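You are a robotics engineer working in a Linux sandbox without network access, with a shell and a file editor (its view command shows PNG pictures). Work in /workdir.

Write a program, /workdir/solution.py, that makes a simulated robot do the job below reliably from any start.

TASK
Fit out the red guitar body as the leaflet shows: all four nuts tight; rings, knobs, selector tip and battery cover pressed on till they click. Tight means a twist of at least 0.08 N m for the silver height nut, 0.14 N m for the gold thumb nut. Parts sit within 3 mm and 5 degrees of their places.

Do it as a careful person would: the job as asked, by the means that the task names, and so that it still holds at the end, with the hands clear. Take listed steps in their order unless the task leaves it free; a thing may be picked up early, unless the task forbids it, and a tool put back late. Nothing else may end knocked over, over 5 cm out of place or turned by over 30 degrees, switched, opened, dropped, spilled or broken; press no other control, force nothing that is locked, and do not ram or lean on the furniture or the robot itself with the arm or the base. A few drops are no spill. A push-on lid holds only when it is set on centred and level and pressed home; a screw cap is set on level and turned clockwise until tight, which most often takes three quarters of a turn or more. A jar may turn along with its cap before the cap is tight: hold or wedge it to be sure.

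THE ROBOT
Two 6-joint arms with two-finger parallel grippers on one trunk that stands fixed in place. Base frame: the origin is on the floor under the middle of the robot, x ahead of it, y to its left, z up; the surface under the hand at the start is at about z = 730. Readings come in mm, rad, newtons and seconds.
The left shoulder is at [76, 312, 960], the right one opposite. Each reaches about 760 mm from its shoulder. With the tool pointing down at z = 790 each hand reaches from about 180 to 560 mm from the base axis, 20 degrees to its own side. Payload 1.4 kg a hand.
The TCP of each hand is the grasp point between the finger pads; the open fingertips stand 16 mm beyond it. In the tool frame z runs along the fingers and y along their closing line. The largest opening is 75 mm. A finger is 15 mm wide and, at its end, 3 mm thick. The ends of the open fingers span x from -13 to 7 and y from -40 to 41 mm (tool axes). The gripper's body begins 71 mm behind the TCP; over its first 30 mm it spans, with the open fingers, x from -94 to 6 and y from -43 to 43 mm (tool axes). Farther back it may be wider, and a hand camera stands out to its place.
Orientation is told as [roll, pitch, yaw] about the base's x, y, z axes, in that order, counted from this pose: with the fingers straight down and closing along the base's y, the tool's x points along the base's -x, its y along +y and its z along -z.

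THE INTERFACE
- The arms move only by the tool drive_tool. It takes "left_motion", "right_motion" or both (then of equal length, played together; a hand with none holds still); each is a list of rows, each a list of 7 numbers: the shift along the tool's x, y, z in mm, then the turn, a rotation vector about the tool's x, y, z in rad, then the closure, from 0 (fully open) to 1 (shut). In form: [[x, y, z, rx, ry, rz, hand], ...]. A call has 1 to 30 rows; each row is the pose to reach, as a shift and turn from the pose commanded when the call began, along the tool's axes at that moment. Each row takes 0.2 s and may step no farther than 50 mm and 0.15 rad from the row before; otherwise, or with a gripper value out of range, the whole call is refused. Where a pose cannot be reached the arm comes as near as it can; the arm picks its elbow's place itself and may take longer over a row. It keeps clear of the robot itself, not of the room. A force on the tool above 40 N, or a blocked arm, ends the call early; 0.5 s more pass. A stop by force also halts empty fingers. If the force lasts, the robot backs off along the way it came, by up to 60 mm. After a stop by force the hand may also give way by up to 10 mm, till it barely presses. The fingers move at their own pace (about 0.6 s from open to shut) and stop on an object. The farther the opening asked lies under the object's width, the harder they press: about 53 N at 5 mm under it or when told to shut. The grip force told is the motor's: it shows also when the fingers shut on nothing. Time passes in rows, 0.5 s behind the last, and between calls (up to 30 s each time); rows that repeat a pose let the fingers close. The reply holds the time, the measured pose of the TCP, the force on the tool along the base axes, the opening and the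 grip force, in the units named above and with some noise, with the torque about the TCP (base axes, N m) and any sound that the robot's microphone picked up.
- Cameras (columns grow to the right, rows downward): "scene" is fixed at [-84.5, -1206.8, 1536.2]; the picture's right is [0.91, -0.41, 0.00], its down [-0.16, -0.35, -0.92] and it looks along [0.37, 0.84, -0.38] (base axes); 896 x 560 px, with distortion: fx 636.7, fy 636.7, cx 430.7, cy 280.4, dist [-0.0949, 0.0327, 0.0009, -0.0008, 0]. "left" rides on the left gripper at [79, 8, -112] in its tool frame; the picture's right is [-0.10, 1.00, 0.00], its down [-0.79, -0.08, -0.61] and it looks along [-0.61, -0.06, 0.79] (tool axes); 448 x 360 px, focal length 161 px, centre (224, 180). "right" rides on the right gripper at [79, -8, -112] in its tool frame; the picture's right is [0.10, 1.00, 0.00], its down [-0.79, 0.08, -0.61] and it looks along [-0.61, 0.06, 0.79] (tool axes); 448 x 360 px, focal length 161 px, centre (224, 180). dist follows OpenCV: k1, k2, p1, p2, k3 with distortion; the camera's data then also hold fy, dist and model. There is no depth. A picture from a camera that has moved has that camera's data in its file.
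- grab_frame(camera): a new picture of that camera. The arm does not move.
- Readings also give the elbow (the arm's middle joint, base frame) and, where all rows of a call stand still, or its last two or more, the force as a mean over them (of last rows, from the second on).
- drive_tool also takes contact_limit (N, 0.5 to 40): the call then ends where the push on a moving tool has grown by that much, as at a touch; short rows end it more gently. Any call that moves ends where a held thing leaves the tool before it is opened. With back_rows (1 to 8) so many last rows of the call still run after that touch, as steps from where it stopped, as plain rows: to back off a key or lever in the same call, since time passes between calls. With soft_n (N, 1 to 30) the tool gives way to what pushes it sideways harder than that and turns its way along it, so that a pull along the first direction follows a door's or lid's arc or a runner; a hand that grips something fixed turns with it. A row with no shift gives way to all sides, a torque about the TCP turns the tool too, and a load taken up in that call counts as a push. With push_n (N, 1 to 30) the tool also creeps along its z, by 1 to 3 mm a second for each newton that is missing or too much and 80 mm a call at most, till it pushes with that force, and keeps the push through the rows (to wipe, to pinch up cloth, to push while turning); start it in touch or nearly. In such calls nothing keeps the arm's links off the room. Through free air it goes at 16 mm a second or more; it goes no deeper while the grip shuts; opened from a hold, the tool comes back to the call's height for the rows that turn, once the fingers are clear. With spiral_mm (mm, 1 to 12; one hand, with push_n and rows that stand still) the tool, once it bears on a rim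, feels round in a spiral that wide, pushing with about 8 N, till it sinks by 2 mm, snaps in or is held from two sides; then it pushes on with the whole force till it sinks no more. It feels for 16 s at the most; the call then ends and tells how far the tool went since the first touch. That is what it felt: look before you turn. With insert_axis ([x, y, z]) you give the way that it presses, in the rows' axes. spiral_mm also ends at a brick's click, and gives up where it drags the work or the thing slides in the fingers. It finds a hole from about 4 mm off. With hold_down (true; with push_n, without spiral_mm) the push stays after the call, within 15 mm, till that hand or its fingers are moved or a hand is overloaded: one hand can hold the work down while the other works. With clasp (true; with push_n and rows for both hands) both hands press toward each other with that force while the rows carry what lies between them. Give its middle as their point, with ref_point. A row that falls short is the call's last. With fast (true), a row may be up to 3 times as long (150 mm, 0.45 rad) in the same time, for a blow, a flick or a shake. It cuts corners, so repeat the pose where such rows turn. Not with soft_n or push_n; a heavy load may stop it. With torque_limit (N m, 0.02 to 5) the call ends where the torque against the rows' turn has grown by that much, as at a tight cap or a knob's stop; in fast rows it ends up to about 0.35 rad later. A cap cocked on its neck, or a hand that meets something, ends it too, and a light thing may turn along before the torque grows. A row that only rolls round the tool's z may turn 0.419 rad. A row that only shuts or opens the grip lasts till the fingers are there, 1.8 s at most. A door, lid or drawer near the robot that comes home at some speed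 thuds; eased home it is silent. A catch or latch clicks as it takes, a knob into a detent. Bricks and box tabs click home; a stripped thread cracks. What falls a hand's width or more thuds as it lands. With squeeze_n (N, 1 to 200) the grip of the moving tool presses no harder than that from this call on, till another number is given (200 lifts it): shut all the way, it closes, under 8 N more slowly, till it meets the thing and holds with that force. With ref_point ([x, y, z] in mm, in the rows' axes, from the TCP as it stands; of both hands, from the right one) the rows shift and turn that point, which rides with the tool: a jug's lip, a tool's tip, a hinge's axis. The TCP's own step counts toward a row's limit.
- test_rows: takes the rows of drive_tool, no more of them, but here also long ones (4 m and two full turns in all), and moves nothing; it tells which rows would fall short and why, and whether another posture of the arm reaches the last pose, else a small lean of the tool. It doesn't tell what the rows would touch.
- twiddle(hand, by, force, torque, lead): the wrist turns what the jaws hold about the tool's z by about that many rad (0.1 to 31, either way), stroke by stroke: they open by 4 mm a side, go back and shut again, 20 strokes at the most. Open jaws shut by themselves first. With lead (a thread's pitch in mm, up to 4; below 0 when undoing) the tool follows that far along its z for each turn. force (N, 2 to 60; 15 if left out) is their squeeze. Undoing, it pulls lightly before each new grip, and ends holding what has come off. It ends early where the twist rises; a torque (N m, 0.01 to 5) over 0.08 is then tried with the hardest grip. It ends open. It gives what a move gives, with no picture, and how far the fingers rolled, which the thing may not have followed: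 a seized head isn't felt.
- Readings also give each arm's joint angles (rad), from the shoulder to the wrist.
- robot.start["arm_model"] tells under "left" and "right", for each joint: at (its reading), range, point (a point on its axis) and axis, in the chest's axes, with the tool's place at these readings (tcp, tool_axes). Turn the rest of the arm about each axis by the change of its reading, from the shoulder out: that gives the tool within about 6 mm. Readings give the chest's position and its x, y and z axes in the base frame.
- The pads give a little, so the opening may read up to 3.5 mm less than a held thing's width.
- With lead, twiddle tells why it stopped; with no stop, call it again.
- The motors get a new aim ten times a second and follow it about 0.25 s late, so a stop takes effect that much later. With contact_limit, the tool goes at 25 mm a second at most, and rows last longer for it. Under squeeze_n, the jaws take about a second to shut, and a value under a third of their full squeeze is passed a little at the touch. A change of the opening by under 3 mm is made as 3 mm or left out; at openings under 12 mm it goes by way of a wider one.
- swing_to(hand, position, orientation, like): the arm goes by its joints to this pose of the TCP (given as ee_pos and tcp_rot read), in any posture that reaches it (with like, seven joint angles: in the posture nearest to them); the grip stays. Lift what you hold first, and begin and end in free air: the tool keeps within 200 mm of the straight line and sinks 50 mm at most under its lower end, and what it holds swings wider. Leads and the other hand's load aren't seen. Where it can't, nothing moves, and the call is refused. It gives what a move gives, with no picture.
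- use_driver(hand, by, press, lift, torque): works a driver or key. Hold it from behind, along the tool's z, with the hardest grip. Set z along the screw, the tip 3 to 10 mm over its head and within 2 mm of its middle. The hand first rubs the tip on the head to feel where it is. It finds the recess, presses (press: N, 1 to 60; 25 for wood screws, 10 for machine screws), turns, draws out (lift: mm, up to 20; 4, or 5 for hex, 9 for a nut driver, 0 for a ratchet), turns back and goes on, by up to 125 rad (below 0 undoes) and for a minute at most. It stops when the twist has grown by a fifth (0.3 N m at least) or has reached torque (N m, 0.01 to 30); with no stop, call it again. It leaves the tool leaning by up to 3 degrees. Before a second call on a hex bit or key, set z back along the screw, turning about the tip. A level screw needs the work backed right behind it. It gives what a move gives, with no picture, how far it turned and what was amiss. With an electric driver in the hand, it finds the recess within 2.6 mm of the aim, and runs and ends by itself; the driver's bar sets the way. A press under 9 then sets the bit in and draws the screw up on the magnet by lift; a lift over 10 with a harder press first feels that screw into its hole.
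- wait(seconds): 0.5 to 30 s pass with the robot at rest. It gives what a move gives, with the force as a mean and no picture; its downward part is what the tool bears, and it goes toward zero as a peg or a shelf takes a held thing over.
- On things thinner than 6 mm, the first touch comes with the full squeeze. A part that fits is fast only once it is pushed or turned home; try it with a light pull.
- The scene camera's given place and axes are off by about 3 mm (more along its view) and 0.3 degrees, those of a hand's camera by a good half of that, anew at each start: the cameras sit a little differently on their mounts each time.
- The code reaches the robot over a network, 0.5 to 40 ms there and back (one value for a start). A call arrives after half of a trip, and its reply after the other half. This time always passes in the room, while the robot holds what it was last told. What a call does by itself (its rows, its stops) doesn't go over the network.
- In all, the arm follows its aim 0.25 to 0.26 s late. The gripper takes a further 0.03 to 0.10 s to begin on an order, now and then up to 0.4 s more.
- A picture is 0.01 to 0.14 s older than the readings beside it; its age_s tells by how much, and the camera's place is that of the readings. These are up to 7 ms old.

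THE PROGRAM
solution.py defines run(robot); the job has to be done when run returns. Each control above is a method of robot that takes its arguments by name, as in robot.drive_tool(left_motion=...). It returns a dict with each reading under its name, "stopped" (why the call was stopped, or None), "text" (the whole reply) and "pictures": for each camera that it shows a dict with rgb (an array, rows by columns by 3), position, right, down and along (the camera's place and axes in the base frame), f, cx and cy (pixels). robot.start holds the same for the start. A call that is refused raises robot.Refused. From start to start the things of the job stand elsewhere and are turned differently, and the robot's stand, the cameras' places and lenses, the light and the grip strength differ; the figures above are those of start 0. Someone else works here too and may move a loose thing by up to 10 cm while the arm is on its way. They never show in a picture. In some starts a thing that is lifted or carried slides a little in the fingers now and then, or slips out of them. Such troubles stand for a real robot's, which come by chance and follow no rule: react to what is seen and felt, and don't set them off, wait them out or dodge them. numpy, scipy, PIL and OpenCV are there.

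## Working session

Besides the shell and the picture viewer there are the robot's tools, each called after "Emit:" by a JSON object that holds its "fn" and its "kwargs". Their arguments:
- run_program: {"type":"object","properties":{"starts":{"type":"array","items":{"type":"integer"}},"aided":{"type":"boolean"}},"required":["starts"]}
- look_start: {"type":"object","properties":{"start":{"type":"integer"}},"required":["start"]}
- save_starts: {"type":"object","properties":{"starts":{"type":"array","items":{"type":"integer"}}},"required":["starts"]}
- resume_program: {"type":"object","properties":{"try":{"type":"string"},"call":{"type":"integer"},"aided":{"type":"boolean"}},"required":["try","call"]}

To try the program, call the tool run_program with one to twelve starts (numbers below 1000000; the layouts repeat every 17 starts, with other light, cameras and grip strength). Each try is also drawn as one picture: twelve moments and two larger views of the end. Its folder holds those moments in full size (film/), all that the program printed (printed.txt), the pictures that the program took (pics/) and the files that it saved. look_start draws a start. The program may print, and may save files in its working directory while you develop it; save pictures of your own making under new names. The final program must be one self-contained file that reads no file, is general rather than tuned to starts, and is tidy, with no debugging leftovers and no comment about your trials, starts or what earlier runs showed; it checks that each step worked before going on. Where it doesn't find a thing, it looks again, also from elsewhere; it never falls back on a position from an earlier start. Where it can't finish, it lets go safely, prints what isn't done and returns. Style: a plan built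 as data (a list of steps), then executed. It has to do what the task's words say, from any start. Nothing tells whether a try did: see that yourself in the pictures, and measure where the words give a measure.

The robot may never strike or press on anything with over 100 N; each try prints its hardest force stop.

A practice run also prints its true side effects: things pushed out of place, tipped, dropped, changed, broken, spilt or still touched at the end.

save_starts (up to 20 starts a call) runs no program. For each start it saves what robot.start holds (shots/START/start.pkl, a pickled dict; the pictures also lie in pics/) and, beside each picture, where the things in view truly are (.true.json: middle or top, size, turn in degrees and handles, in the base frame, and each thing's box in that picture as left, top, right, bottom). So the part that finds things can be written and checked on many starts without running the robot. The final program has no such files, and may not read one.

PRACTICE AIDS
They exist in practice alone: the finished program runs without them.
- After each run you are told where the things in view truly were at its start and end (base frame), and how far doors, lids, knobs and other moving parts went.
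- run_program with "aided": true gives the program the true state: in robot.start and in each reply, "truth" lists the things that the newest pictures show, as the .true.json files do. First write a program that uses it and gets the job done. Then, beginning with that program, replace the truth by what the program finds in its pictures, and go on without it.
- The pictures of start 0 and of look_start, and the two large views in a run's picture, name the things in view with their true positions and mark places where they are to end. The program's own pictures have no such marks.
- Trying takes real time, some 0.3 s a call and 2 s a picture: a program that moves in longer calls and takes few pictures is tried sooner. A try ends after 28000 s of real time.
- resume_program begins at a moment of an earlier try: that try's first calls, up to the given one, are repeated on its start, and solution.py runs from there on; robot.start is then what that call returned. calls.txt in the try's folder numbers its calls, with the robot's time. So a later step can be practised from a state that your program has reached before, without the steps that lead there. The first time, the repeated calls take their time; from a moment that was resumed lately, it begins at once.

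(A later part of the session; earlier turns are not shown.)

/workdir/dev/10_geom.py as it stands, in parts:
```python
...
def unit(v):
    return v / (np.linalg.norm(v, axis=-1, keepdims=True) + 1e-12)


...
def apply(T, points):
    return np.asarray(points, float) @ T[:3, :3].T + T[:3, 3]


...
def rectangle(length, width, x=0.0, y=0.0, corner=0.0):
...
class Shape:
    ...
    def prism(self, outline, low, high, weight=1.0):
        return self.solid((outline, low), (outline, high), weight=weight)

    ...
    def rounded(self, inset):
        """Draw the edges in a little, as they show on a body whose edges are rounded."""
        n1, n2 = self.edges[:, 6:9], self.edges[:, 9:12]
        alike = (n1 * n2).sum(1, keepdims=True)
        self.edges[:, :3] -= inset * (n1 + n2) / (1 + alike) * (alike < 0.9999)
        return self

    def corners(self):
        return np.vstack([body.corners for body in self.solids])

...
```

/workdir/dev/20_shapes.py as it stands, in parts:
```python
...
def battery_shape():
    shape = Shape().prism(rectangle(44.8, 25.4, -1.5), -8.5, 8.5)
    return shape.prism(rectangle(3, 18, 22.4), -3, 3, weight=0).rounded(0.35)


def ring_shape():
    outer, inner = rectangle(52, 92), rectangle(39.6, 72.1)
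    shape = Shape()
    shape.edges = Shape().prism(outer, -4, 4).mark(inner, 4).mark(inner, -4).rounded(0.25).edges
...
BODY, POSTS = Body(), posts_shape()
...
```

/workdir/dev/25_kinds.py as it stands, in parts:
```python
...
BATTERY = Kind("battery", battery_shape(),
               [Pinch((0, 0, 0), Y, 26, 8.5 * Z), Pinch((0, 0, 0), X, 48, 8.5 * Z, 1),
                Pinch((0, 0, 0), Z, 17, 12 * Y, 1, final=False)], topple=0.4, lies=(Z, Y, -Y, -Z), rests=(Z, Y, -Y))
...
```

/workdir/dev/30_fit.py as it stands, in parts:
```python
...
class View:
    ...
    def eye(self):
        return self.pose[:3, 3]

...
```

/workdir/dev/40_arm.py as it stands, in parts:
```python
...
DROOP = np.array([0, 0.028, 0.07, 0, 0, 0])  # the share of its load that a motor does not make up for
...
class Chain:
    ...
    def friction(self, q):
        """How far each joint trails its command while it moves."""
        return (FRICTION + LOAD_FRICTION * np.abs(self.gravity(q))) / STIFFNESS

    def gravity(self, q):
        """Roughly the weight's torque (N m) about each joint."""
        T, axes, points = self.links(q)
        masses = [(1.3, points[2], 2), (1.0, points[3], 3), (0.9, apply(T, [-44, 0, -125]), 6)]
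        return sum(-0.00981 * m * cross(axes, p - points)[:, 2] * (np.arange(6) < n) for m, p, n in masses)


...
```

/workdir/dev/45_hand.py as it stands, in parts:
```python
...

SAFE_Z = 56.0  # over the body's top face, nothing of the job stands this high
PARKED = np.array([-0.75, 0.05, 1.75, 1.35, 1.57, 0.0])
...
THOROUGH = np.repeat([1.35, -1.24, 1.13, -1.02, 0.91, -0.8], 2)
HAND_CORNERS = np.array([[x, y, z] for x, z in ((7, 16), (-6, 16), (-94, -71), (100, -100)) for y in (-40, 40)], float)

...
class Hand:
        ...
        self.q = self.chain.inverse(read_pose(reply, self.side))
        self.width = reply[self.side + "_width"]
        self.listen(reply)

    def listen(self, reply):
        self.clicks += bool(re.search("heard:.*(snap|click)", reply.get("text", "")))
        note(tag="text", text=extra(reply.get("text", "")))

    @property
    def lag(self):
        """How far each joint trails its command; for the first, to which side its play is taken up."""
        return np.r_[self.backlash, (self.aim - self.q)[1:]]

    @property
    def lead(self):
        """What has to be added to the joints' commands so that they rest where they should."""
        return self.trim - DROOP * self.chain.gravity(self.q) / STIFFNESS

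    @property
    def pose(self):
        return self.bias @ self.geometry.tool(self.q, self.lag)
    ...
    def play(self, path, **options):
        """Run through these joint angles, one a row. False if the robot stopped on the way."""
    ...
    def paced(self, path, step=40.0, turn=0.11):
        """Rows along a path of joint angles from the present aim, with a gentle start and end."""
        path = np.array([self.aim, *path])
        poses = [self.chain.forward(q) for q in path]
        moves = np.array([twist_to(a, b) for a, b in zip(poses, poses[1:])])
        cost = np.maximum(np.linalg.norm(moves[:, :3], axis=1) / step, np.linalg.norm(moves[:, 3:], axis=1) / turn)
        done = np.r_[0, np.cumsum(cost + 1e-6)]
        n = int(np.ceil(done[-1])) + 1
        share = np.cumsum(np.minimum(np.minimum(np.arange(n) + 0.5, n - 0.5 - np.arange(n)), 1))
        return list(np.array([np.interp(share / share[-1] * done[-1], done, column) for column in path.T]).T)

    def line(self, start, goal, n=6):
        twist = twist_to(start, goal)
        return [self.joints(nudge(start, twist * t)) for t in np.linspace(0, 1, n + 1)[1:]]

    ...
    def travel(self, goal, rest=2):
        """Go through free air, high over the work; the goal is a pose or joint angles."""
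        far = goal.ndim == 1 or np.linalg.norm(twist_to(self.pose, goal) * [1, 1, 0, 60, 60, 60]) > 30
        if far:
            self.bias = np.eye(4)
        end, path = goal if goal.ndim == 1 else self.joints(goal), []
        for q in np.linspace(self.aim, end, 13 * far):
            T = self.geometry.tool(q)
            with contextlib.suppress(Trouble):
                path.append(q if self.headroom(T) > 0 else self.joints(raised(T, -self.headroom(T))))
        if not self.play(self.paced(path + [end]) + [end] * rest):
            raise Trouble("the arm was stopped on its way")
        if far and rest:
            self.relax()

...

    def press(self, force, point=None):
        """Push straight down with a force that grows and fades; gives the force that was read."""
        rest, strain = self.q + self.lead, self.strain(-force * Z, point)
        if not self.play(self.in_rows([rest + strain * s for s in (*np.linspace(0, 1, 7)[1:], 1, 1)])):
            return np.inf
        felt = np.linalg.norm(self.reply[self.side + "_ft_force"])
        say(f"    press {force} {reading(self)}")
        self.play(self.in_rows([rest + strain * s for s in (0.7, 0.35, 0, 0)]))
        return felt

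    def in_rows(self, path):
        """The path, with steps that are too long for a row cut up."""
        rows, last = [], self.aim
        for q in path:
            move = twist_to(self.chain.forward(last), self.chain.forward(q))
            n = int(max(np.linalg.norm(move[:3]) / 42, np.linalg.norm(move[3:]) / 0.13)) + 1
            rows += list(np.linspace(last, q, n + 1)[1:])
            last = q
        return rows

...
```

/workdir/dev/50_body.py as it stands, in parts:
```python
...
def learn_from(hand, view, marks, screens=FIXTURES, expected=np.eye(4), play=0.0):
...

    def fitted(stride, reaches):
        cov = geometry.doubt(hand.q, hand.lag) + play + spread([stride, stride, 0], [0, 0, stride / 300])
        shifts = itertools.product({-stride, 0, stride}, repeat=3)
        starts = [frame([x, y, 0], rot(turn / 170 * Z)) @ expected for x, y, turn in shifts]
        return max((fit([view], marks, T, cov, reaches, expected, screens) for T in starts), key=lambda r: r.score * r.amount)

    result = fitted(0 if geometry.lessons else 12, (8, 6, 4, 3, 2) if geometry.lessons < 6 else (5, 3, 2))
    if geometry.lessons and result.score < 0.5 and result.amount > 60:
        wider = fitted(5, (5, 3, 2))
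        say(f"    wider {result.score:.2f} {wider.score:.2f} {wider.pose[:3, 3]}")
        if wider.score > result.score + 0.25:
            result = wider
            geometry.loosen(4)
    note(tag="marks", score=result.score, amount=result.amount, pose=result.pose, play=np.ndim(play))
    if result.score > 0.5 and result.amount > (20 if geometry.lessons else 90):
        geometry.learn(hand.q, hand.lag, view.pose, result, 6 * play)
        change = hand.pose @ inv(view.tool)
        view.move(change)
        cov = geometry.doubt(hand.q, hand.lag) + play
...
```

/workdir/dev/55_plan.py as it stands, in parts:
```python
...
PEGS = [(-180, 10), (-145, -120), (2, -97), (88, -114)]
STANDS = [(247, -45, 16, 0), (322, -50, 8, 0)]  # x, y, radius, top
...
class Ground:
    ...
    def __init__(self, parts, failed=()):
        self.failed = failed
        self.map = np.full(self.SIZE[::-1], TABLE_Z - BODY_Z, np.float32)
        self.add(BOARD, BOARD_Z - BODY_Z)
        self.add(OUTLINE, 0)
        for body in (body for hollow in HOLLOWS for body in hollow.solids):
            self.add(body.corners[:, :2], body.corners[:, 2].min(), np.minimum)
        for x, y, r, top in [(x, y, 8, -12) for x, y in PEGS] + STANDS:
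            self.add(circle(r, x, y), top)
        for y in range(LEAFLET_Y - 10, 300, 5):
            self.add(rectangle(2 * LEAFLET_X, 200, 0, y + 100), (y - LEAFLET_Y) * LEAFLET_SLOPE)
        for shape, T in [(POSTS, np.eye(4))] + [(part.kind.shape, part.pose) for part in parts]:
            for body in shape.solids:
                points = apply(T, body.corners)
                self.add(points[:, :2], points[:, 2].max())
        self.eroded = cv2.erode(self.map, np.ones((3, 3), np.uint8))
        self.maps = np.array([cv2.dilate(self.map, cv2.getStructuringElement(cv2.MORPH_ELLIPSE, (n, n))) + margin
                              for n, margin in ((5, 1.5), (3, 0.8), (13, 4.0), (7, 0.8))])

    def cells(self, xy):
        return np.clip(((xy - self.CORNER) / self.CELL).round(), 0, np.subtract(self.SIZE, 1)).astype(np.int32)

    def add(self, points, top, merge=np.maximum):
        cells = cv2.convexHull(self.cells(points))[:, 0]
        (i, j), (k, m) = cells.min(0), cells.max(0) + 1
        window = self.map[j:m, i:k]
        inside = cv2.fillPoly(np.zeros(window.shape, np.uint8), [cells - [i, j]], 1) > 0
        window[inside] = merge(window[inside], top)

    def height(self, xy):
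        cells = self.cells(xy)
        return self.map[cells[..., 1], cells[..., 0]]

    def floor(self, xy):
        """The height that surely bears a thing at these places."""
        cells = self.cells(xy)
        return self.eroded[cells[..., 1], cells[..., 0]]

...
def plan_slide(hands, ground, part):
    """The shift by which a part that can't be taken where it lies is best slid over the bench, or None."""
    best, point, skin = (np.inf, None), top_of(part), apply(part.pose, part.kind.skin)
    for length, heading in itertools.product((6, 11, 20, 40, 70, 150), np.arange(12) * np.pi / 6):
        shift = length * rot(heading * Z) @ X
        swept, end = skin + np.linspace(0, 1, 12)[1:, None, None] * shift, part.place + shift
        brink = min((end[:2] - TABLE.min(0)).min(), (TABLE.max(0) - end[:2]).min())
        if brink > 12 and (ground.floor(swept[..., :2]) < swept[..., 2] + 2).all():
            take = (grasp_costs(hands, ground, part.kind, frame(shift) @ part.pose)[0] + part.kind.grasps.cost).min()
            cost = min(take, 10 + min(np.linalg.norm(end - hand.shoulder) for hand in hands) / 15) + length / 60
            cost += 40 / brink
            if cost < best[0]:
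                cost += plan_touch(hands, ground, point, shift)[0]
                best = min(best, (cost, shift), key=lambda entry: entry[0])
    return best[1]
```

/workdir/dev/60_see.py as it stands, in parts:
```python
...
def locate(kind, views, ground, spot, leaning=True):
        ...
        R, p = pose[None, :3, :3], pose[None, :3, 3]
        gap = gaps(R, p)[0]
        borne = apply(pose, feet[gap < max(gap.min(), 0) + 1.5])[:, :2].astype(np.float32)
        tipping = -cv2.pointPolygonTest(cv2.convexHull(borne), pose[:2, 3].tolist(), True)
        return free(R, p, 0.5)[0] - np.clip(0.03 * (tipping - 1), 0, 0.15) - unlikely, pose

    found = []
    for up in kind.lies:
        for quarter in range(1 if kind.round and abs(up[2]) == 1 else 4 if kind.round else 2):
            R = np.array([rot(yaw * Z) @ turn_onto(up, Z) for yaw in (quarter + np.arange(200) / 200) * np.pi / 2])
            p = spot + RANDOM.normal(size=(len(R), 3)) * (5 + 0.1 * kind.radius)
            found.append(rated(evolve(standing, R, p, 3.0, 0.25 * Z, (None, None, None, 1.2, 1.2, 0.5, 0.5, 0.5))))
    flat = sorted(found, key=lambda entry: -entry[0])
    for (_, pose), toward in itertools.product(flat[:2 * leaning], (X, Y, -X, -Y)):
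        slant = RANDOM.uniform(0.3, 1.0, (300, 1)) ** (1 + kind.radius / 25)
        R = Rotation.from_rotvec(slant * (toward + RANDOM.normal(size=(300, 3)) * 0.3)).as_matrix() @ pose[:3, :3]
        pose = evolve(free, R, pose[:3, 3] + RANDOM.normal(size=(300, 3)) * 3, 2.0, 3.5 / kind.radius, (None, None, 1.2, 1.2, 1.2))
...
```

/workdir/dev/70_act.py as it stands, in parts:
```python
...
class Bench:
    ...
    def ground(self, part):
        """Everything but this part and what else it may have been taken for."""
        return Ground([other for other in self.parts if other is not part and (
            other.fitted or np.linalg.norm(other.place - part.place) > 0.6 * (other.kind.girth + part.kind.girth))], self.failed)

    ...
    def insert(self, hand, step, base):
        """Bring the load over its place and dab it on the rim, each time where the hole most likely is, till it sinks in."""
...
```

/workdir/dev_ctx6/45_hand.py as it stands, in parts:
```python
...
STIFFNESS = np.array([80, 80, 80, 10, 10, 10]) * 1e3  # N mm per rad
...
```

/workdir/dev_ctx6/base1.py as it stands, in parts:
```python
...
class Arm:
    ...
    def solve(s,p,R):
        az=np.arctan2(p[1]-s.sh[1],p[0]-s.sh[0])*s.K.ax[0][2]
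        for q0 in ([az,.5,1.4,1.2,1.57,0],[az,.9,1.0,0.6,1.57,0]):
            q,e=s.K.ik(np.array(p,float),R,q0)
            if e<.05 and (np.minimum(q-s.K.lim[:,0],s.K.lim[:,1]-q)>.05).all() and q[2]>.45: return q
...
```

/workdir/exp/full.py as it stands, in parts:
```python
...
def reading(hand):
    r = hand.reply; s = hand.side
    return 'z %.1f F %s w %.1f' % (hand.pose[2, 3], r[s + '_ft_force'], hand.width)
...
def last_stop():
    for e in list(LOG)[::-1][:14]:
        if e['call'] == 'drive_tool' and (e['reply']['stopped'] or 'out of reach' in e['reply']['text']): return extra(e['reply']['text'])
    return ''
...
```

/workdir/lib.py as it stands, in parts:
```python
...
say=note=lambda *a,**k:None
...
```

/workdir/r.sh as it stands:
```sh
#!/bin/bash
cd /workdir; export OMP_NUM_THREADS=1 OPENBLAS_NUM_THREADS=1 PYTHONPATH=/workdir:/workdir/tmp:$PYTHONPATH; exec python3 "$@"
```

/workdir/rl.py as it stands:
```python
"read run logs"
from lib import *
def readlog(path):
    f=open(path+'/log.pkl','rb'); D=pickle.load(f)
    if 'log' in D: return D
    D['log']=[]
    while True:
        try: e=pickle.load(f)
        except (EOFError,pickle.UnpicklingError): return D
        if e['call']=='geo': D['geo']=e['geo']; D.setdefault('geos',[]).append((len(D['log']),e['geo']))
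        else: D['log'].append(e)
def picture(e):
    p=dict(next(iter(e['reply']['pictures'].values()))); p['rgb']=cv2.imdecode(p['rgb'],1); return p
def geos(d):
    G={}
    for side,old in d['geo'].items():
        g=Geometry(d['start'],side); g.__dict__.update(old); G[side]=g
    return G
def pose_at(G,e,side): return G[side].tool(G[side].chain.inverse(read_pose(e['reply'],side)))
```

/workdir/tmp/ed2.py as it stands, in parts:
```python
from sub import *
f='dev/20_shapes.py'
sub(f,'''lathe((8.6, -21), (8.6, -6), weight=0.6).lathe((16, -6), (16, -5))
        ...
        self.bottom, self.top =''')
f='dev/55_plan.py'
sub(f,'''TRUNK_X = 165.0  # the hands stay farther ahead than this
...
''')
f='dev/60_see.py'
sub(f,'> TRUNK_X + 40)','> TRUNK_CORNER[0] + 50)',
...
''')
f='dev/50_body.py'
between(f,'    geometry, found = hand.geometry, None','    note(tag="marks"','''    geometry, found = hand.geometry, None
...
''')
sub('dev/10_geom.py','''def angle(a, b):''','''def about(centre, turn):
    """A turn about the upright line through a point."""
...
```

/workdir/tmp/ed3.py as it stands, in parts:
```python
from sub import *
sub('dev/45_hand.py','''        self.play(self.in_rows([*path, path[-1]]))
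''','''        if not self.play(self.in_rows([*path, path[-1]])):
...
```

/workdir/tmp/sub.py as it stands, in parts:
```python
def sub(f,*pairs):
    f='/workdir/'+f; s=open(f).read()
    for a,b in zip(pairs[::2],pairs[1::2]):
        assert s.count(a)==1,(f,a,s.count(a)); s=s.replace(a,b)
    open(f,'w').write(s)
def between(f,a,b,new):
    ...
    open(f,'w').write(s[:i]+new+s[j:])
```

```bash
cd /workdir && cat tmp/replay.py tmp/pv.py tmp/sec.sh tmp/ov.py tmp/sub.py; sed -n 1,60p runs/028_start101/say.txt | cut -c1-170
```

```text
"replay(run, stop_call, hook): run that try's own solution.py on its logged replies"
import pickle,cv2,numpy as np,os,sys
class Stop(BaseException): pass
class Fake:
    class Refused(Exception): pass
    def __init__(s,d,stop): s.start=d['start']; s.calls=[e for e in d['log'] if e['call']!='note']; s.i=0; s.stop=stop; s.warn=0
    def __getattr__(s,name):
        def call(**kw):
            if s.i>=s.stop: raise Stop
            e=s.calls[s.i]; s.i+=1
            assert e['call']==name,(e['n'],e['call'],name)
            for k,v in kw.items():
                if k.endswith('motion') and (np.shape(v)!=np.shape(e['args'][k]) or np.abs(np.subtract(v,e['args'][k])).max()>0.2) and s.warn<3: s.warn+=1; print('differs',e['n'])
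            r=dict(e['reply'])
            if r.get('pictures'): r['pictures']={c:{**p,'rgb':cv2.imdecode(p['rgb'],1)} for c,p in r['pictures'].items()}
            return r
        return call
def replay(run,stop,hook=None,source=None):
    from rl import readlog; d=readlog(f'/workdir/runs/{run}'); g={'__name__':'sol'}; import types; m=types.ModuleType('sol'); sys.modules['sol']=m; g=m.__dict__
    exec(compile(source or open(f'/workdir/runs/{run}/solution.py').read(),'sol','exec'),g)
    g['say']=lambda t:None; g['note']=lambda **k:None; g['record']=lambda e:g['LOG'].append(e); g['dump']=lambda *a:None
    os.makedirs('/tmp/rp',exist_ok=True); os.chdir('/tmp/rp'); fake=Fake(d,stop); g['FAKE']=fake
    if hook: hook(g)
    try: g['run'](fake)
    except Stop: pass
    os.chdir('/workdir'); return g
"pv.py RUN 'step-regex' x y z radius [n] : crops of the pictures of a step round a spot -> tmp/a.png"
from rl import *
import re
def views(run,pat,upto=None):
    d=readlog('/workdir/runs/'+run); G=geos(d); snaps=d['geos']; pose={}; width={}; on=False; out=[]
    for at,e in enumerate(d['log']):
        if e.get('tag')=='say' and not e['text'].startswith(' '): on=bool(re.match(pat,e['text']))
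        for side in G:
            if 'reply' in e and side+'_width' in e['reply']: width[side]=e['reply'][side+'_width']; pose[side]=read_pose(e['reply'],side)
        if on and e['call']=='grab_frame':
            side=e['args']['camera']; g=G[side]; g.__dict__.update(next((s for s in snaps if s[0]>at),snaps[-1])[1][side])
            q=g.chain.inverse(pose[side]); T=g.tool(q)
            v=View(picture(e),T@g.mount,[(sh,T@l) for sh,l in hand_pieces(width[side])]); v.tool=T; v.n=e['n']; v.e=e; v.g=g; v.q=q; v.side=side; out.append(v)
    return out
if __name__=='__main__':
    p=np.array(sys.argv[3:6],float); r=float(sys.argv[6]); n=int(sys.argv[7]) if len(sys.argv)>7 else 12; ims=[]
    for v in views(sys.argv[1],sys.argv[2]):
        if np.linalg.norm(v.eye-p)<260 and v.shows(p[None],5)[0] and len(ims)<n:
            im=cv2.resize(v.rgb[...,::-1],None,fx=4,fy=4,interpolation=cv2.INTER_CUBIC); c=cut(im,v,p,r*v.f/v.project(p)[1],4,240); cv2.putText(c,str(v.n),(2,12),0,.45,(0,255,255),1); ims.append(c)
    montage(ims,6,'tmp/a.png')
#!/bin/bash
# sec.sh RUN from to [width]
awk "/^$2/{f=1} /^$3/{if(f&&n)exit} f{n++;print}" /workdir/runs/$1/say.txt | sed 's/stopped in //; s/(\(left\|right\) hand): the //; s/ by the amount//; s/; the commanded pose is now the measured one//; s/  */ /g; s/\[ /[/g' | cut -c1-${4:-150}
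"overview of a run: per step duration, dabs, picks, troubles"
import sys,glob,re
for d in sorted(glob.glob(f'/workdir/runs/{sys.argv[1]}_start*'),key=lambda s:int(s.split('start')[1])):
    L=open(d+'/say.txt').read().split('\n'); out=[]; cur=None; n=int(d.split('start')[1])
    for l in L:
        m=re.match(r'^(\S.*) t (\d+) call (\d+) real (\d+)',l)
        if m:
            if cur: out.append('%s %d%s%s%s%s'%(cur['k'],int(m[2])-cur['t'],' p%d'%cur['p'] if cur['p']!=1 else '',' d%d'%cur['d'] if cur['d']>2 else '',' k%d'%cur['k2'] if cur['k2'] else '',cur['x']))
            cur=dict(k=m[1].split()[-1][:3],t=int(m[2]),p=0,d=0,k2=0,x=''); real=m[4]
        elif cur:
            cur['p']+=l.startswith('  width'); cur['d']+=l.startswith('  dab'); cur['k2']+=l.startswith('  poke')
            for key,s in(('  TROUBLE','T'),('  FAILED','!!'),('  BUG','BUG'),('  searching','S'),('  slide','Z'),('  lost','X')):
                if l.startswith(key): cur['x']+=s
    print(n,'L%d'%(n%17),'real',real,'|','; '.join(out))
def sub(f,*pairs):
    f='/workdir/'+f; s=open(f).read()
    for a,b in zip(pairs[::2],pairs[1::2]):
        assert s.count(a)==1,(f,a,s.count(a)); s=s.replace(a,b)
    open(f,'w').write(s)
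def between(f,a,b,new):
    f='/workdir/'+f; s=open(f).read(); assert s.count(a)==1,(f,a,s.count(a)); i=s.index(a); j=s.index(b,i) if b else len(s)
    open(f,'w').write(s[:i]+new+s[j:])
body [ 457.6 -107.3] known 17 []
silver pickup t 136 call 89 real 110 cpu 17
  seen [0.97] [0.54] [-301.5  -31.3  -23. ] T0 err [ 0.1 -1.2  0. ] trueT 0
    plan 7.1 take 1.1 onward 2.2 stops 0
  seen [0.97, 0.94] [0.53, 0.63] [-301.5  -31.1  -23. ] T0 err [ 0.2 -1.   0. ] trueT 0
  left tilt 30 final True opening 56 miss [-0.1 -0.3 -1.1]
  width 37.4 of 38.0
    load 0.57 value 0.63 gain 0.01 moved 0.7 err [-0.4 -1.3 -0.7] trueT 1
  fitting at tilt 30 lift 0.5
    load 0.60 value 0.48 gain 0.00 moved 0.6 err [ 1.1 -0.3 -0. ] trueT 1
    load 0.66 value 0.49 gain 0.00 moved 0.6 err [ 0.2 -0.1 -0.9] trueT 1
  dab 0 aim [0. 0.] top 14.0 landed [ 0.3 -0.5  9.1] now [ 0.6 -0.5  1.1]
  sink left 0.0 z 19.0 F [-0.8, 1.3, 1.3] w 37.4
  inspect 0.75 n 141 like 0.96 off [-0.2  0.2 -0.2  1.3  1.  -0.3] true [-29.7  -0.1  -1. ] yaw -90.0 T 0
black pickup t 211 call 120 real 173 cpu 24
  seen [1.85] [0.89] [-368.8  -52.8  -23. ] T0 err [-0.2 -0.7  0. ] trueT 0
    plan 9.8 take 1.0 onward 2.0 stops 168
  seen [1.87, 1.43] [0.9, 0.82] [-368.6  -52.8  -23. ] T0 err [ 0.1 -0.7  0. ] trueT 0
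  left tilt 0 final False opening 56 miss [-0.5  1.6  1.1]
  width 37.4 of 38.0
    load 0.72 value 1.22 gain 0.00 moved 0.7 err [-0.7  0.  -0.4] trueT 0
  put at [-204. -126.  -36.] tilt 1 slant 0 lift 0.0 miss [-0.5  0.5  0.2]
  seen [1.66] [0.86] [-203.8 -125.6  -23. ] T0 err [-0.2 -0.5  0. ] trueT 0
    plan 5.4 take 1.0 onward 2.0 stops 0
  seen [1.43] [0.85] [-203.3 -125.3  -23. ] T0 err [ 0.4 -0.2  0. ] trueT 0
    plan 3.4 take 1.3 onward 2.0 stops 0
  seen [1.38, 1.2] [0.84, 0.82] [-203.  -124.9  -23. ] T0 err [0.7 0.2 0. ] trueT 0
  right tilt 0 final True opening 56 miss [-1.2  1.4 -0.3]
  width 37.4 of 38.0
    load 0.75 value 1.10 gain 0.01 moved 1.0 err [ 0.7  0.4 -0.3] trueT 1
  fitting at tilt 1 lift 0.0
    load 0.75 value 0.99 gain 0.01 moved 1.5 err [-0.4  0.3 -0.2] trueT 0
    load 0.72 value 1.04 gain 0.00 moved 0.1 err [-0.3 -0.5 -0.5] trueT 1
  dab 0 aim [0. 0.] top 14.0 landed [ 0.6 -0.5  9.7] now [ 0.8 -0.9  1.1]
  sink left 0.0 z 19.6 F [-9.1, -1.5, 0.1] w 37.4
  inspect 0.85 n 131 like 1.27 off [ 0.3 -0.7 -1.2 -1.1  0.3  0. ] true [48.3 -1.1 -1. ] yaw 90.0 T 0
ring t 332 call 174 real 259 cpu 38
  seen [1.67] [0.78] [-437.3  139.7  -35.5] T14 err [-0.6  0.8  0.5] trueT 15
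    plan 16.1 take 2.7 onward 3.0 stops 40
  seen [1.43, 1.11] [0.78, 0.78] [-437.   139.2  -36. ] T15 err [-0.4  0.3 -0. ] trueT 15
  left tilt 49 final False opening 67 miss [1.2 0.6 1. ]
  width 50.7 of 52.0
    load 0.61 value -0.09 gain -0.00 moved 0.8 err [ 0.3 -0.4  0.3] trueT 15
  put at [ 174. -114.  -36.] tilt 45 slant -0 lift 0.0 miss [ 0.3 -0.6  0.5]
  seen [1.48] [0.82] [ 174.7 -115.3  -32. ] T0 err [-0.6 -0.2  0. ] trueT 0
    plan 4.9 take 1.7 onward 3.0 stops 0
  seen [1.49, 1.25] [0.82, 0.77] [ 174.7 -115.4  -32. ] T0 err [-0.6 -0.3  0. ] trueT 0
  right tilt 8 final True opening 70 miss [-0.6  1.3  0.6]
  width 50.8 of 52.0
    load 0.70 value 0.34 gain 0.01 moved 1.0 err [-0.7  0.2 -1.1] trueT 0
  fitting at tilt 7 lift 0.0
    load 0.78 value 0.92 gain 0.00 moved 0.6 err [0.2 0.1 0.5] trueT 1
    base 0.77 [-29.1   0.8  -1.5]
    load 0.81 value 1.21 gain 0.00 moved 0.1 err [ 0.3 -0.3  0.2] trueT 0
    base 0.73 [-29.1   0.9  -1.6]
  dab 0 aim [0. 0.] top 11.6 landed [ 0.4 -0.1  8.7] now [ 0.4 -1.2  2.9]
  sink left 2.3 z 20.6 F [0.9, 0.7, 0.1] w 50.8
  sink left 2.1 z 20.4 F [-3.0, -1.2, 4.5] w 50.8
  sink left 2.3 z 20.5 F [-6.0, -3.6, 6.4] w 50.8
  sink left 2.6 z 20.9 F [-1.4, -0.6, 8.5] w 50.8
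```

```bash
cd /workdir && tmp/sec.sh 028_start111 "battery t" "selector t" 140 | head -48; echo; tmp/sec.sh 028_start87 "control plate" "battery cover" 140 | head -40
```

```text
battery t 474 call 236 real 373 cpu 53
 seen [1.05] [0.77] [347.4 -11.5 -27.5] T0 err [0.1 -0.4 0.5] trueT 0
 plan 17.6 take 1.1 onward 8.7 stops 168
 seen [1.03, 1.13] [0.77, 0.85] [347. -11.5 -27.5] T0 err [-0.3 -0.4 0.5] trueT 0
 right tilt 0 final False opening 44 miss [-0.2 0.1 0.6]
 width 25.0 of 26.0
 load 0.84 value 0.84 gain -0.02 moved 0.9 err [-0. -0.8 0.3] trueT 0
 put at [42. -150. -36.] tilt 0 slant 0 lift 0.0 miss [0.4 0.3 -0.1]
 seen [1.05] [0.74] [42. -146.4 -27.5] T0 err [-0.4 2.7 0.5] trueT 0
 plan 13.0 take 1.1 onward 8.7 stops 168
 seen [1.03] [0.86] [41.3 -146.3 -27.5] T0 err [-1.1 2.8 0.5] trueT 0
 plan 11.0 take 1.1 onward 8.7 stops 0
 seen [1.02, 0.94] [0.86, 0.77] [41.2 -146.7 -27.5] T0 err [-1.1 2.4 0.5] trueT 0
 left tilt 15 final True opening 44 miss [0.9 1. 1.4]
 width 25.0 of 26.0
 load 0.70 value 0.48 gain -0.01 moved 0.4 err [-2.1 3.2 -0.5] trueT 0
 fitting at tilt 15 lift 10.9
 load 0.60 value 0.79 gain 0.02 moved 0.6 err [4.8 -0.3 -0.3] trueT 2
 load 0.59 value 0.83 gain -0.00 moved 0.5 err [4.8 0.8 1.3] trueT 1
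 dab 0 aim [0. 0.] top 22.5 landed [0. 0.6 23.8] now [-0.2 0.7 23.9]
 load 0.63 value 0.82 gain 0.02 moved 0.4 err [5. 0.2 0.4] trueT 0
 dab 1 aim [0. -0.5] top 23.9 landed [-0.5 -1.3 23.2] now [-0.3 -1.2 23.3]
 load 0.61 value 0.81 gain 0.01 moved 0.1 err [4.8 0.2 0.6] trueT 1
 dab 2 aim [1. -0.2] top 23.9 landed [0.7 -0.8 23.2] now [0.6 -0.6 23.2]
 load 0.61 value 0.83 gain 0.00 moved 0.2 err [4.1 -0. 0.4] trueT 1
 dab 3 aim [-1.2 0.2] top 23.9 landed [-0.7 0.4 23.8] now [-0.5 0.4 23.8]
 load 0.62 value 0.86 gain 0.01 moved 0.2 err [4.2 1. 1.3] trueT 1
 dab 4 aim [1.5 0.5] top 23.9 landed [0.9 0.5 23.8] now [0.6 0.8 23.9]
 load 0.61 value 0.81 gain 0.01 moved 0.1 err [4.7 0.7 1.2] trueT 1
 dab 5 aim [-1.8 0. ] top 23.9 landed [-1.1 -0.3 24. ] now [-0.6 -0.3 24.1]
 load 0.62 value 0.85 gain 0.02 moved 0.2 err [4.7 0.2 0.5] trueT 1
 dab 6 aim [2. 0.] top 24.1 landed [2. -0. 23.3] now [2.8 -0.9 15.5]
 sink left 2.4 z 16.7 F [8.4, -0.7, 0.3] w 25.0
 sink left 2.6 z 16.9 F [-2.9, 0.2, 2.9] w 25.0
 sink left 2.5 z 16.8 F [-4.7, 0.7, 5.2] w 25.0
 sink left 2.4 z 16.6 F [-4.0, 1.2, 8.2] w 25.0
 inspect 0.82 n 45 like 0.96 off [2.7 0.8 3.7 -0.4 4.9 0.4] true [-89.7 88.9 -14. ] yaw 90.0 T 0
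 inspect 0.79 n 96 like 1.06 off [1.8 0.7 1.2 -0.5 2.8 0.5] true [-89.7 88.9 -14. ] yaw 90.0 T 0

control plate t 807 call 389 real 645 cpu 74
 seen [0.6] [0.7] [322. 148.2 -22.5] T8 err [-0.3 1.3 0.5] trueT 11
 plan 14.5 take 2.8 onward 3.3 stops 32
 seen [0.46, 0.06] [0.6, 0.55] [322.3 144.6 -22.6] T15 err [-0. -2.3 0.4] trueT 11
 plan 14.9 take 2.8 onward 3.3 stops 32
 right tilt 54 final False opening 48 miss [-0.4 -0.5 -1.2]
 width 29.1 of 30.0
 load 0.68 value -0.19 gain 0.20 moved 8.0 err [1. -2.3 2.4] trueT 12
 put at [-204. -132. -36.] tilt 58 slant 0 lift 0.0 miss [-0.5 1.1 4.2]
 seen [1.04] [0.76] [-205.7 -129.8 -19.5] T0 err [-0.1 0.3 0.5] trueT 0
 plan 4.4 take 1.1 onward 3.3 stops 0
 seen [1.0, 0.95] [0.72, 0.63] [-205. -130.8 -19.5] T0 err [0.6 -0.7 0.5] trueT 0
 left tilt 0 final True opening 48 miss [-0.3 1. 0.3]
 width 29.4 of 30.0
 load 0.63 value 0.97 gain 0.02 moved 1.8 err [-0.6 -0.7 -0.1] trueT 0
 fitting at tilt 2 lift 3.2
 load 0.66 value 1.07 gain 0.02 moved 0.9 err [2. 1.7 0.6] trueT 1
 load 0.65 value 1.17 gain 0.01 moved 0.2 err [2. 2. 0.1] trueT 1
 dab 0 aim [0. 0.] top 14.5 landed [-1.1 0.3 14.8] now [-0.5 0.1 14.7]
 load 0.69 value 1.21 gain 0.02 moved 0.2 err [2. 1.8 0.6] trueT 2
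 dab 1 aim [0.5 0. ] top 14.7 landed [-0.1 0.2 15. ] now [0. 0. 14.9]
 load 0.70 value 1.21 gain 0.01 moved 0.1 err [2.4 1.8 0.3] trueT 2
 dab 2 aim [1. -0.2] top 14.9 landed [0.9 0.4 15.2] now [1.3 0.3 15.1]
 load 0.69 value 1.21 gain 0.01 moved 0.1 err [1.5 2.4 0.7] trueT 2
 dab 3 aim [0.2 -1. ] top 15.1 landed [0. -0.6 15.9] now [0.1 -0.7 15.8]
 load 0.69 value 1.19 gain 0.03 moved 0.8 err [2.7 1.8 0.3] trueT 2
 dab 4 aim [1.8 -0.5] top 15.8 landed [1.8 -0.6 15.8] now [1.7 -0.6 15.7]
 load 0.71 value 1.19 gain 0.02 moved 0.3 err [2.5 2.2 0.1] trueT 2
 dab 5 aim [-1.8 -0.5] top 15.8 landed [-1.9 -0.9 16.3] now [-2.1 -0.8 16.3]
 load 0.68 value 1.18 gain 0.02 moved 0.3 err [2.7 1.9 0.4] trueT 2
 dab 6 aim [0. 1.5] top 16.3 landed [0.4 0.7 14.3] now [0.3 1.8 7.2]
 sink left -0.3 z 16.9 F [0.2, -0.6, -0.7] w 29.4
 inspect 0.73 n 86 like 1.31 off [-0.3 1.6 -2.4 -0.9 6.2 -0.2] true [-95.7 -83.1 2. ] yaw -91.0 T 0
 inspect 0.61 n 260 like 1.27 off [-1.1 2.1 2.6 -3.2 1.3 -0.7] true [-95.7 -83.1 2. ] yaw -91.0 T 0
 inspect 0.59 n 432 like 1.28 off [-2. 1.7 2.4 -4.4 -0.4 -0.6] true [-95.7 -83.1 2. ] yaw -91.0 T 0
 poke at [-95.9 -79.1 5.6] left tilt 0
 felt -1.3
 inspect 0.71 n 90 like 1.28 off [0.1 1.5 -1.3 2.5 4.9 -0.2] true [-95.7 -83.1 2. ] yaw -91.0 T 0
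 inspect 0.65 n 273 like 1.27 off [-1. 2.1 2.4 -3.8 1.4 -0.7] true [-95.7 -83.1 2. ] yaw -91.0 T 0
 inspect 0.63 n 434 like 1.32 off [-1.2 1.9 2. -3.6 0.5 -0.7] true [-95.7 -83.1 2. ] yaw -91.0 T 0
```

```bash
cd /workdir && ./r.sh tmp/pv.py 028_start111 "battery t" 42 -148 -27 40 6 && cp tmp/a.png tmp/b.png && grep -h -A3 "^battery t" runs/028_start{85,86,87,88,90,91,95,97,99,101,109}/say.txt | grep seen | cut -c1-120
```

```text
  seen [1.13] [0.8] [408.4 -30.6 -27.5] T0 err [-2.9 -0.5  0.5] trueT 0
  seen [1.11, 1.12] [0.82, 0.86] [411.4 -30.1 -27.5] T0 err [0.  0.  0.5] trueT 0
  seen [1.14] [0.85] [262.7  -1.6 -27.5] T0 err [0.3 0.5 0.5] trueT 0
  seen [1.03, 1.01] [0.82, 0.83] [262.3  -2.4 -27.5] T0 err [-0.  -0.3  0.5] trueT 0
  seen [1.36] [0.86] [ 216.5 -195.3  -31.2] T23 err [ 0.1 -0.2  0.8] trueT 26
  seen [1.27, 0.89] [0.84, 0.74] [ 216.6 -194.9  -33.4] T24 err [ 0.2  0.2 -1.4] trueT 26
  seen [1.17] [0.79] [219.  100.5 -27.5] T0 err [ 0.6 -0.4  0.5] trueT 0
  seen [1.15, 0.97] [0.79, 0.8] [218.8 101.  -27.5] T0 err [0.5 0.1 0.5] trueT 0
  seen [1.11] [0.78] [ 368.5 -143.7  -27.5] T0 err [ 0.1 -0.6  0.5] trueT 0
  seen [1.11, 1.07] [0.77, 0.84] [ 368.4 -143.5  -27.5] T0 err [ 0.  -0.4  0.5] trueT 0
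  seen [1.28] [0.85] [296.9  27.5 -27.5] T0 err [-0.5 -0.4  0.5] trueT 0
  seen [1.27, 1.05] [0.85, 0.63] [296.9  27.5 -27.5] T0 err [-0.5 -0.4  0.5] trueT 0
  seen [1.13] [0.84] [ 235.  -176.7  -27.5] T0 err [-0.4 -0.6  0.5] trueT 0
  seen [1.11, 0.86] [0.84, 0.6] [ 234.8 -176.7  -27.5] T0 err [-0.6 -0.6  0.5] trueT 0
  seen [1.11] [0.85] [ 107.5 -178.1  -27.5] T0 err [0.2 0.  0.5] trueT 0
  seen [1.24] [0.85] [ 107.2 -178.2  -27.5] T0 err [-0.1 -0.1  0.5] trueT 0
  seen [0.74] [0.77] [374.7 157.1 -34.9] T40 err [-11.7   5.2  -0.9] trueT 39
  seen [0.72, 0.61] [0.76, 0.72] [374.8 156.3 -33.6] T41 err [-11.6   4.4   0.4] trueT 39
  seen [1.24] [0.83] [249.   59.  -27.5] T0 err [0.6 0.1 0.5] trueT 0
  seen [1.18, 1.14] [0.82, 0.84] [248.6  59.2 -27.5] T0 err [0.2 0.3 0.5] trueT 0
  seen [1.12] [0.87] [ 233.3 -142.   -27.5] T0 err [0.9 3.1 0.5] trueT 0
  seen [1.12, -1.37] [0.86, 0.05] [ 233.5 -142.   -27.5] T0 err [ 14.1 -62.9   0.5] trueT 0
```

View /workdir/tmp/b.png

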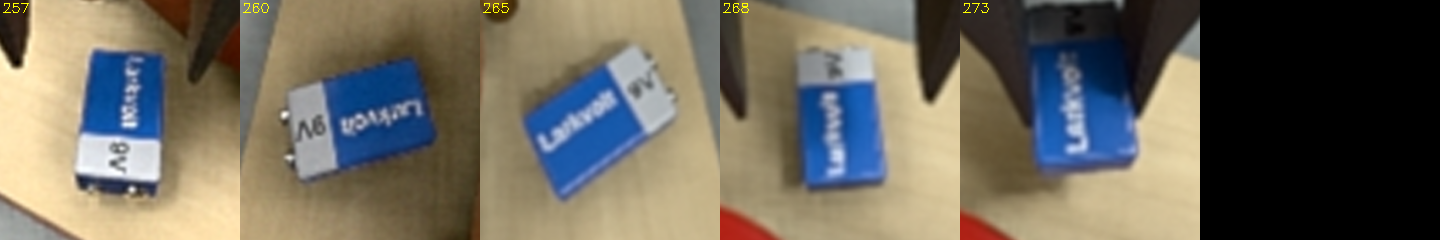

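```bash
cd /workdir && cp -r dev dev_028 && cat > tmp/e1.py <<'E'
from sub import *
f='dev/45_hand.py'
sub(f,'''        self.clicks += bool(re.search("heard:.*(snap|click)", reply.get("text", "")))
''','''        heard = str(reply.get("heard"))
        self.clicks += ("snap" in heard or "click" in heard) - ("pop" in heard)
''',
'''    @property
    def lead(self):
        """What has to be added to the joints' commands so that they rest where they should."""
        return self.trim - DROOP * self.chain.gravity(self.q) / STIFFNESS
''','''    @property
    def lead(self):
        """What has to be added to the joints' commands so that they rest where they should."""
        return self.trim - DROOP * self.chain.gravity(self.q) / STIFFNESS
''',
'''SAFE_Z = 56.0  # over''','''SAFE_Z = 56.0  # over''',
'''HAND_CORNERS =''','''MOST_STRAIN = np.array([0.21, 0.125])  # how far (rad) the shoulder and the wrist can be strained before they stall
HAND_CORNERS =''',
'''        """Rows along a path of joint angles from the present aim, with a gentle start and end."""
        path = np.array([self.aim, *path])
''','''        """Commands that lead along a path of joint angles in spite of the friction, with a gentle start and end."""
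        path = np.array([self.q, *path])
''',
'''        return list(np.array([np.interp(share / share[-1] * done[-1], done, column) for column in path.T]).T)
''','''        rows = np.array([np.interp(np.r_[0, share] / share[-1] * done[-1], done, column) for column in path.T]).T
        return [q + self.lead + self.chain.friction(q) * np.clip(move / 0.01, -1, 1)
                for q, move in zip(rows[1:], np.diff(rows, axis=0))]
''',
'''        for q in np.linspace(self.aim, end, 13 * far):''','''        for q in np.linspace(self.q, end, 13 * far):''',
'''        if not self.play(self.paced(path + [end]) + [end] * rest):''','''        if not self.play(self.in_rows(self.paced(path + [end]) + [end + self.lead] * rest)):''')
between(f,'    def press(self','    def in_rows','''    def pushing(self, force, point):
        """The strain for a downward push, which leans toward the forearm as far as the weak wrist needs it."""
        straight, aside = self.strain(-force * Z, point), np.array([self.strain(way, point) for way in (X, Y)])
        excess = straight[3:5] - np.clip(straight[3:5], -MOST_STRAIN[1], MOST_STRAIN[1])
        strain = straight - np.linalg.solve(aside[:, 3:5].T, excess) @ aside
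        return strain * min(1, MOST_STRAIN[0] / np.abs(strain[:3]).max())

    def press(self, most, point=None):
        """Push down harder and harder, up to this force or till there is a click, and ease off."""
        rest, last, clicks = self.q + self.lead, self.pushing(2, point), self.clicks
        for force in np.arange(14, most + 1, 6):
            strain = self.pushing(force, point)
            if not self.play(self.in_rows([*(rest + np.linspace(last, strain, 5)[1:]), rest + strain, rest + strain])):
                say(f"    press {force} stopped {last_stop()}")
                return
            last = strain
            say(f"    press {force} {reading(self)} strain {strain * 100}")
            if self.clicks > clicks:
                break
        self.play(self.in_rows(rest + np.linspace(last, self.pushing(2, point), 6)[1:]))
        say(f"    eased {reading(self)}")

''')
sub('dev/10_geom.py','import re\n','')
f='dev/20_shapes.py'
sub(f,'''    return shape.prism(rectangle(3, 18, 22.4), -3, 3, weight=0).rounded(0.35)
''','''    shape.prism(rectangle(3, 18, 22.4), -3, 3, weight=0).rounded(0.35)
    band = np.c_[np.full(4, 7.5), rectangle(25.4, 17)]  # where the white end begins
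    for a, b in zip(band, np.roll(band, -1, 0)):
        shape.line(a, b, *[unit((a + b) * [0, 1, 1])] * 2, weight=2)
    return shape
''')
f='dev/55_plan.py'
sub(f,'''        for x, y, r, top in [(x, y, 8, -12) for x, y in PEGS] + STANDS:''','''        self.add_parts(part for part in parts if part.fitted)
        self.bearing = cv2.erode(self.map, np.ones((3, 3), np.uint8))
        self.add_parts(part for part in parts if not part.fitted)
        for body in POSTS.solids:
            self.add(body.corners[:, :2], body.corners[:, 2].max())
        for x, y, r, top in [(x, y, 8, -12) for x, y in PEGS] + STANDS:''',
'''        for shape, T in [(POSTS, np.eye(4))] + [(part.kind.shape, part.pose) for part in parts]:
            for body in shape.solids:
                points = apply(T, body.corners)
                self.add(points[:, :2], points[:, 2].max())
        self.eroded = cv2.erode(self.map, np.ones((3, 3), np.uint8))
''','',
'''    def height(self, xy):''','''    def add_parts(self, parts):
        for part in parts:
            for body in part.kind.shape.solids:
                points = apply(part.pose, body.corners)
                self.add(points[:, :2], points[:, 2].max())

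    def height(self, xy):''',
'''        return self.eroded[cells''','''        return self.bearing[cells''',
'''(ground.floor(swept[..., :2]) < swept[..., 2] + 2).all()''','''(heights[tuple(ground.cells(swept[..., :2]).T[::-1])].T < swept[..., 2] + 2).all()''',
'''    for length, heading in itertools.product((6, 11''','''    heights = cv2.erode(ground.map, np.ones((3, 3), np.uint8))
    for length, heading in itertools.product((6, 11''')
f='dev/50_body.py'
sub(f,'''    def fitted(stride, reaches):''','''    def fitted(stride, reaches, n=1):''',
'''        shifts = itertools.product({-stride, 0, stride}, repeat=3)
''','''        steps = set(stride * np.arange(-n, n + 1))
        shifts = itertools.product(steps, steps, {-stride, 0, stride})
''',
'''        wider = fitted(5, (5, 3, 2))
''','''        wider = fitted(7, (5, 3, 2), 2)
''','result.score + 0.25:','result.score + 0.2:')
f='dev/60_see.py'
sub(f,'''4 if kind.round else 2):''','''4 if kind.round or kind is BATTERY else 2):''')
E
python3 - <<'E'
import sys; sys.path.insert(0,'/workdir/tmp'); exec(open('/workdir/tmp/e1.py').read())
E
grep -n "re\.\(search\|match\)" dev/[0-9]*.py exp/rec.py | head; cat lib.py rl.py; cat tmp/cap.log; ls data/
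```

```text
import build,pickle,inspect,time,glob,sys
exec(compile(build.source(),'<lib>','exec'))
from tools import montage
from scipy.spatial import cKDTree
np.set_printoptions(suppress=True,precision=2,linewidth=200)
def campose(pic): return frame(pic['position'],rot(rotvec(np.c_[pic['right'],pic['down'],pic['along']])))
def defaults(f): return {k:v.default for k,v in inspect.signature(f).parameters.items() if isinstance(v.default,float)}
def aspieces(p): return [(p,np.eye(4))] if isinstance(p,Shape) else p
def refine(make,params,groups,its=4,sd=2.,reach=2,verbose=True,fixed=()):
    "groups: dicts views,pose,cov,prior,screens,arg"
    P=dict(params); keys=[k for k in P if k not in fixed]
    for it in range(its):
        A=np.eye(len(keys))/sd**2; b=np.array([(params[k]-P[k]) for k in keys])/sd**2; sc=[]; cache={}
        for g in groups:
            arg=g.get('arg',())
            if arg not in cache:
                base=aspieces(make(*arg,**P)); pts=lambda pc:np.vstack([apply(T,s.edges[:,:3]) for s,T in pc]); p0=pts(base); D=[]
                for k in keys:
                    p1=pts(aspieces(make(*arg,**{**P,k:P[k]+.01}))); d=(p1[cKDTree(p1).query(p0)[1]]-p0)/.01; d[np.linalg.norm(d,axis=1)>6]=0; D.append(d)
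                cache[arg]=(base,cKDTree(p0),np.stack(D,-1))
            base,tree,D=cache[arg]
            r=fit(g['views'],base,g['pose'],g['cov'],(3,2),g['prior'],g.get('screens',())); g['pose']=r.pose; g['score']=r.score; sc.append(r.score)
            ev=[e for e in (edge_evidence(v,base,r.pose,reach,g.get('screens',())) for v in g['views']) if e is not None]
            if not ev or r.score<g.get('least',.15): continue
            pt,sl,w,off,st=(np.concatenate(x) for x in zip(*ev))
            J=np.einsum('ni,nik->nk',sl[:,:3]@r.pose[:3,:3],D[tree.query(apply(inv(r.pose),pt))[1]])
            m=st*np.exp(-.5*(off/(.5*reach))**2); sh=m/(m.sum(1,keepdims=True)+.1); W=w*sh.sum(1); y=w*(sh*off).sum(1)
            S=np.linalg.inv(g['cov']); App=sl.T@(sl*W[:,None])+S; Apk=sl.T@(J*W[:,None]); bp=sl.T@y+S@twist_to(r.pose,g['prior'])
            K=np.linalg.solve(App,Apk); A+=J.T@(J*W[:,None])-Apk.T@K; b+=J.T@y-K.T@bp
        d=np.linalg.solve(A,b)
        for k,x in zip(keys,d): P[k]+=float(x)
    if verbose: print('score %.3f'%np.mean(sc),', '.join('%s=%.1f'%(k,P[k]) for k in keys),'| last step %.2f'%np.abs(d).max())
    return P
def draw(view,pieces,T,im=None,s=3,col=(0,255,0),screens=()):
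    if im is None: im=cv2.resize(view.rgb[...,::-1],None,fx=s,fy=s,interpolation=cv2.INTER_CUBIC)
    for sh,L in aspieces(pieces):
        e=sh.seen_from(apply(inv(T@L),view.eye)); p=apply(T@L,e[:,:3]); p=p[view.shows(p,2,screens)]
        for u in (view.project(p)[0]+.5)*s-.5: cv2.circle(im,(int(u[0]*16),int(u[1]*16)),10,col,-1,cv2.LINE_AA,4)
    return im
def cut(im,view,p,r,s=3,out=None):
    u=(view.project(np.array(p,float))[0]+.5)*s
    o=cv2.getRectSubPix(im,(int(2*r*s),)*2,(float(u[0]),float(u[1])))[::-1,::-1].copy()
    return cv2.resize(o,(out,out),interpolation=cv2.INTER_AREA) if out else o
say=note=lambda *a,**k:None
extra=reading=lambda *a:''
"read run logs"
from lib import *
def readlog(path):
    f=open(path+'/log.pkl','rb'); D=pickle.load(f)
    if 'log' in D: return D
    D['log']=[]
    while True:
        try: e=pickle.load(f)
        except (EOFError,pickle.UnpicklingError): return D
        if e['call']=='geo': D['geo']=e['geo']; D.setdefault('geos',[]).append((len(D['log']),e['geo']))
        else: D['log'].append(e)
def picture(e):
    p=dict(next(iter(e['reply']['pictures'].values()))); p['rgb']=cv2.imdecode(p['rgb'],1); return p
def geos(d):
    G={}
    for side,old in d['geo'].items():
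        g=Geometry(d['start'],side); g.__dict__.update(old); G[side]=g
    return G
def pose_at(G,e,side): return G[side].tool(G[side].chain.inverse(read_pose(e['reply'],side)))
FAILED ring
The guitar is fitted out.
028_start85 46
FAILED control plate
The guitar is fitted out.
028_start88 75
009_start0.pkl
010_start1.pkl
010_start10.pkl
010_start2.pkl
010_start3.pkl
010_start5.pkl
010_start6.pkl
010_start7.pkl
010_start8.pkl
017_start19.pkl
017_start20.pkl
017_start21.pkl
017_start25.pkl
017_start26.pkl
017_start27.pkl
017_start28.pkl
017_start29.pkl
017_start30.pkl
017_start31.pkl
017_start32.pkl
017_start33.pkl
ex_028_start85.pkl
ex_028_start88.pkl
net1.pkl
net1_30k.pkl
net2.pkl
net2_75k.pkl
net3.pkl
net4.pkl
poses.pkl
set_009_start0.pkl
set_010_start1.pkl
set_010_start10.pkl
set_010_start2.pkl
set_010_start3.pkl
set_010_start5.pkl
set_010_start6.pkl
set_010_start7.pkl
set_010_start8.pkl
set_017_start19.pkl
set_017_start20.pkl
set_017_start21.pkl
set_017_start25.pkl
set_017_start26.pkl
set_017_start27.pkl
set_017_start28.pkl
set_017_start29.pkl
set_017_start30.pkl
set_017_start31.pkl
set_017_start32.pkl
set_017_start33.pkl
set_018_start43.pkl
set_018_start46.pkl
set_018_start48.pkl
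set_018_start49.pkl
set_018_start50.pkl
set_021_start51.pkl
set_021_start63.pkl
set_023_start64.pkl
set_023_start71.pkl
set_023_start75.pkl
set_025_start92.pkl
set_025_start94.pkl
set_028_start101.pkl
set_028_start109.pkl
set_028_start111.pkl
set_028_start85.pkl
set_028_start86.pkl
set_028_start87.pkl
set_028_start88.pkl
set_028_start90.pkl
set_028_start91.pkl
set_028_start95.pkl
set_028_start97.pkl
set_028_start99.pkl
```

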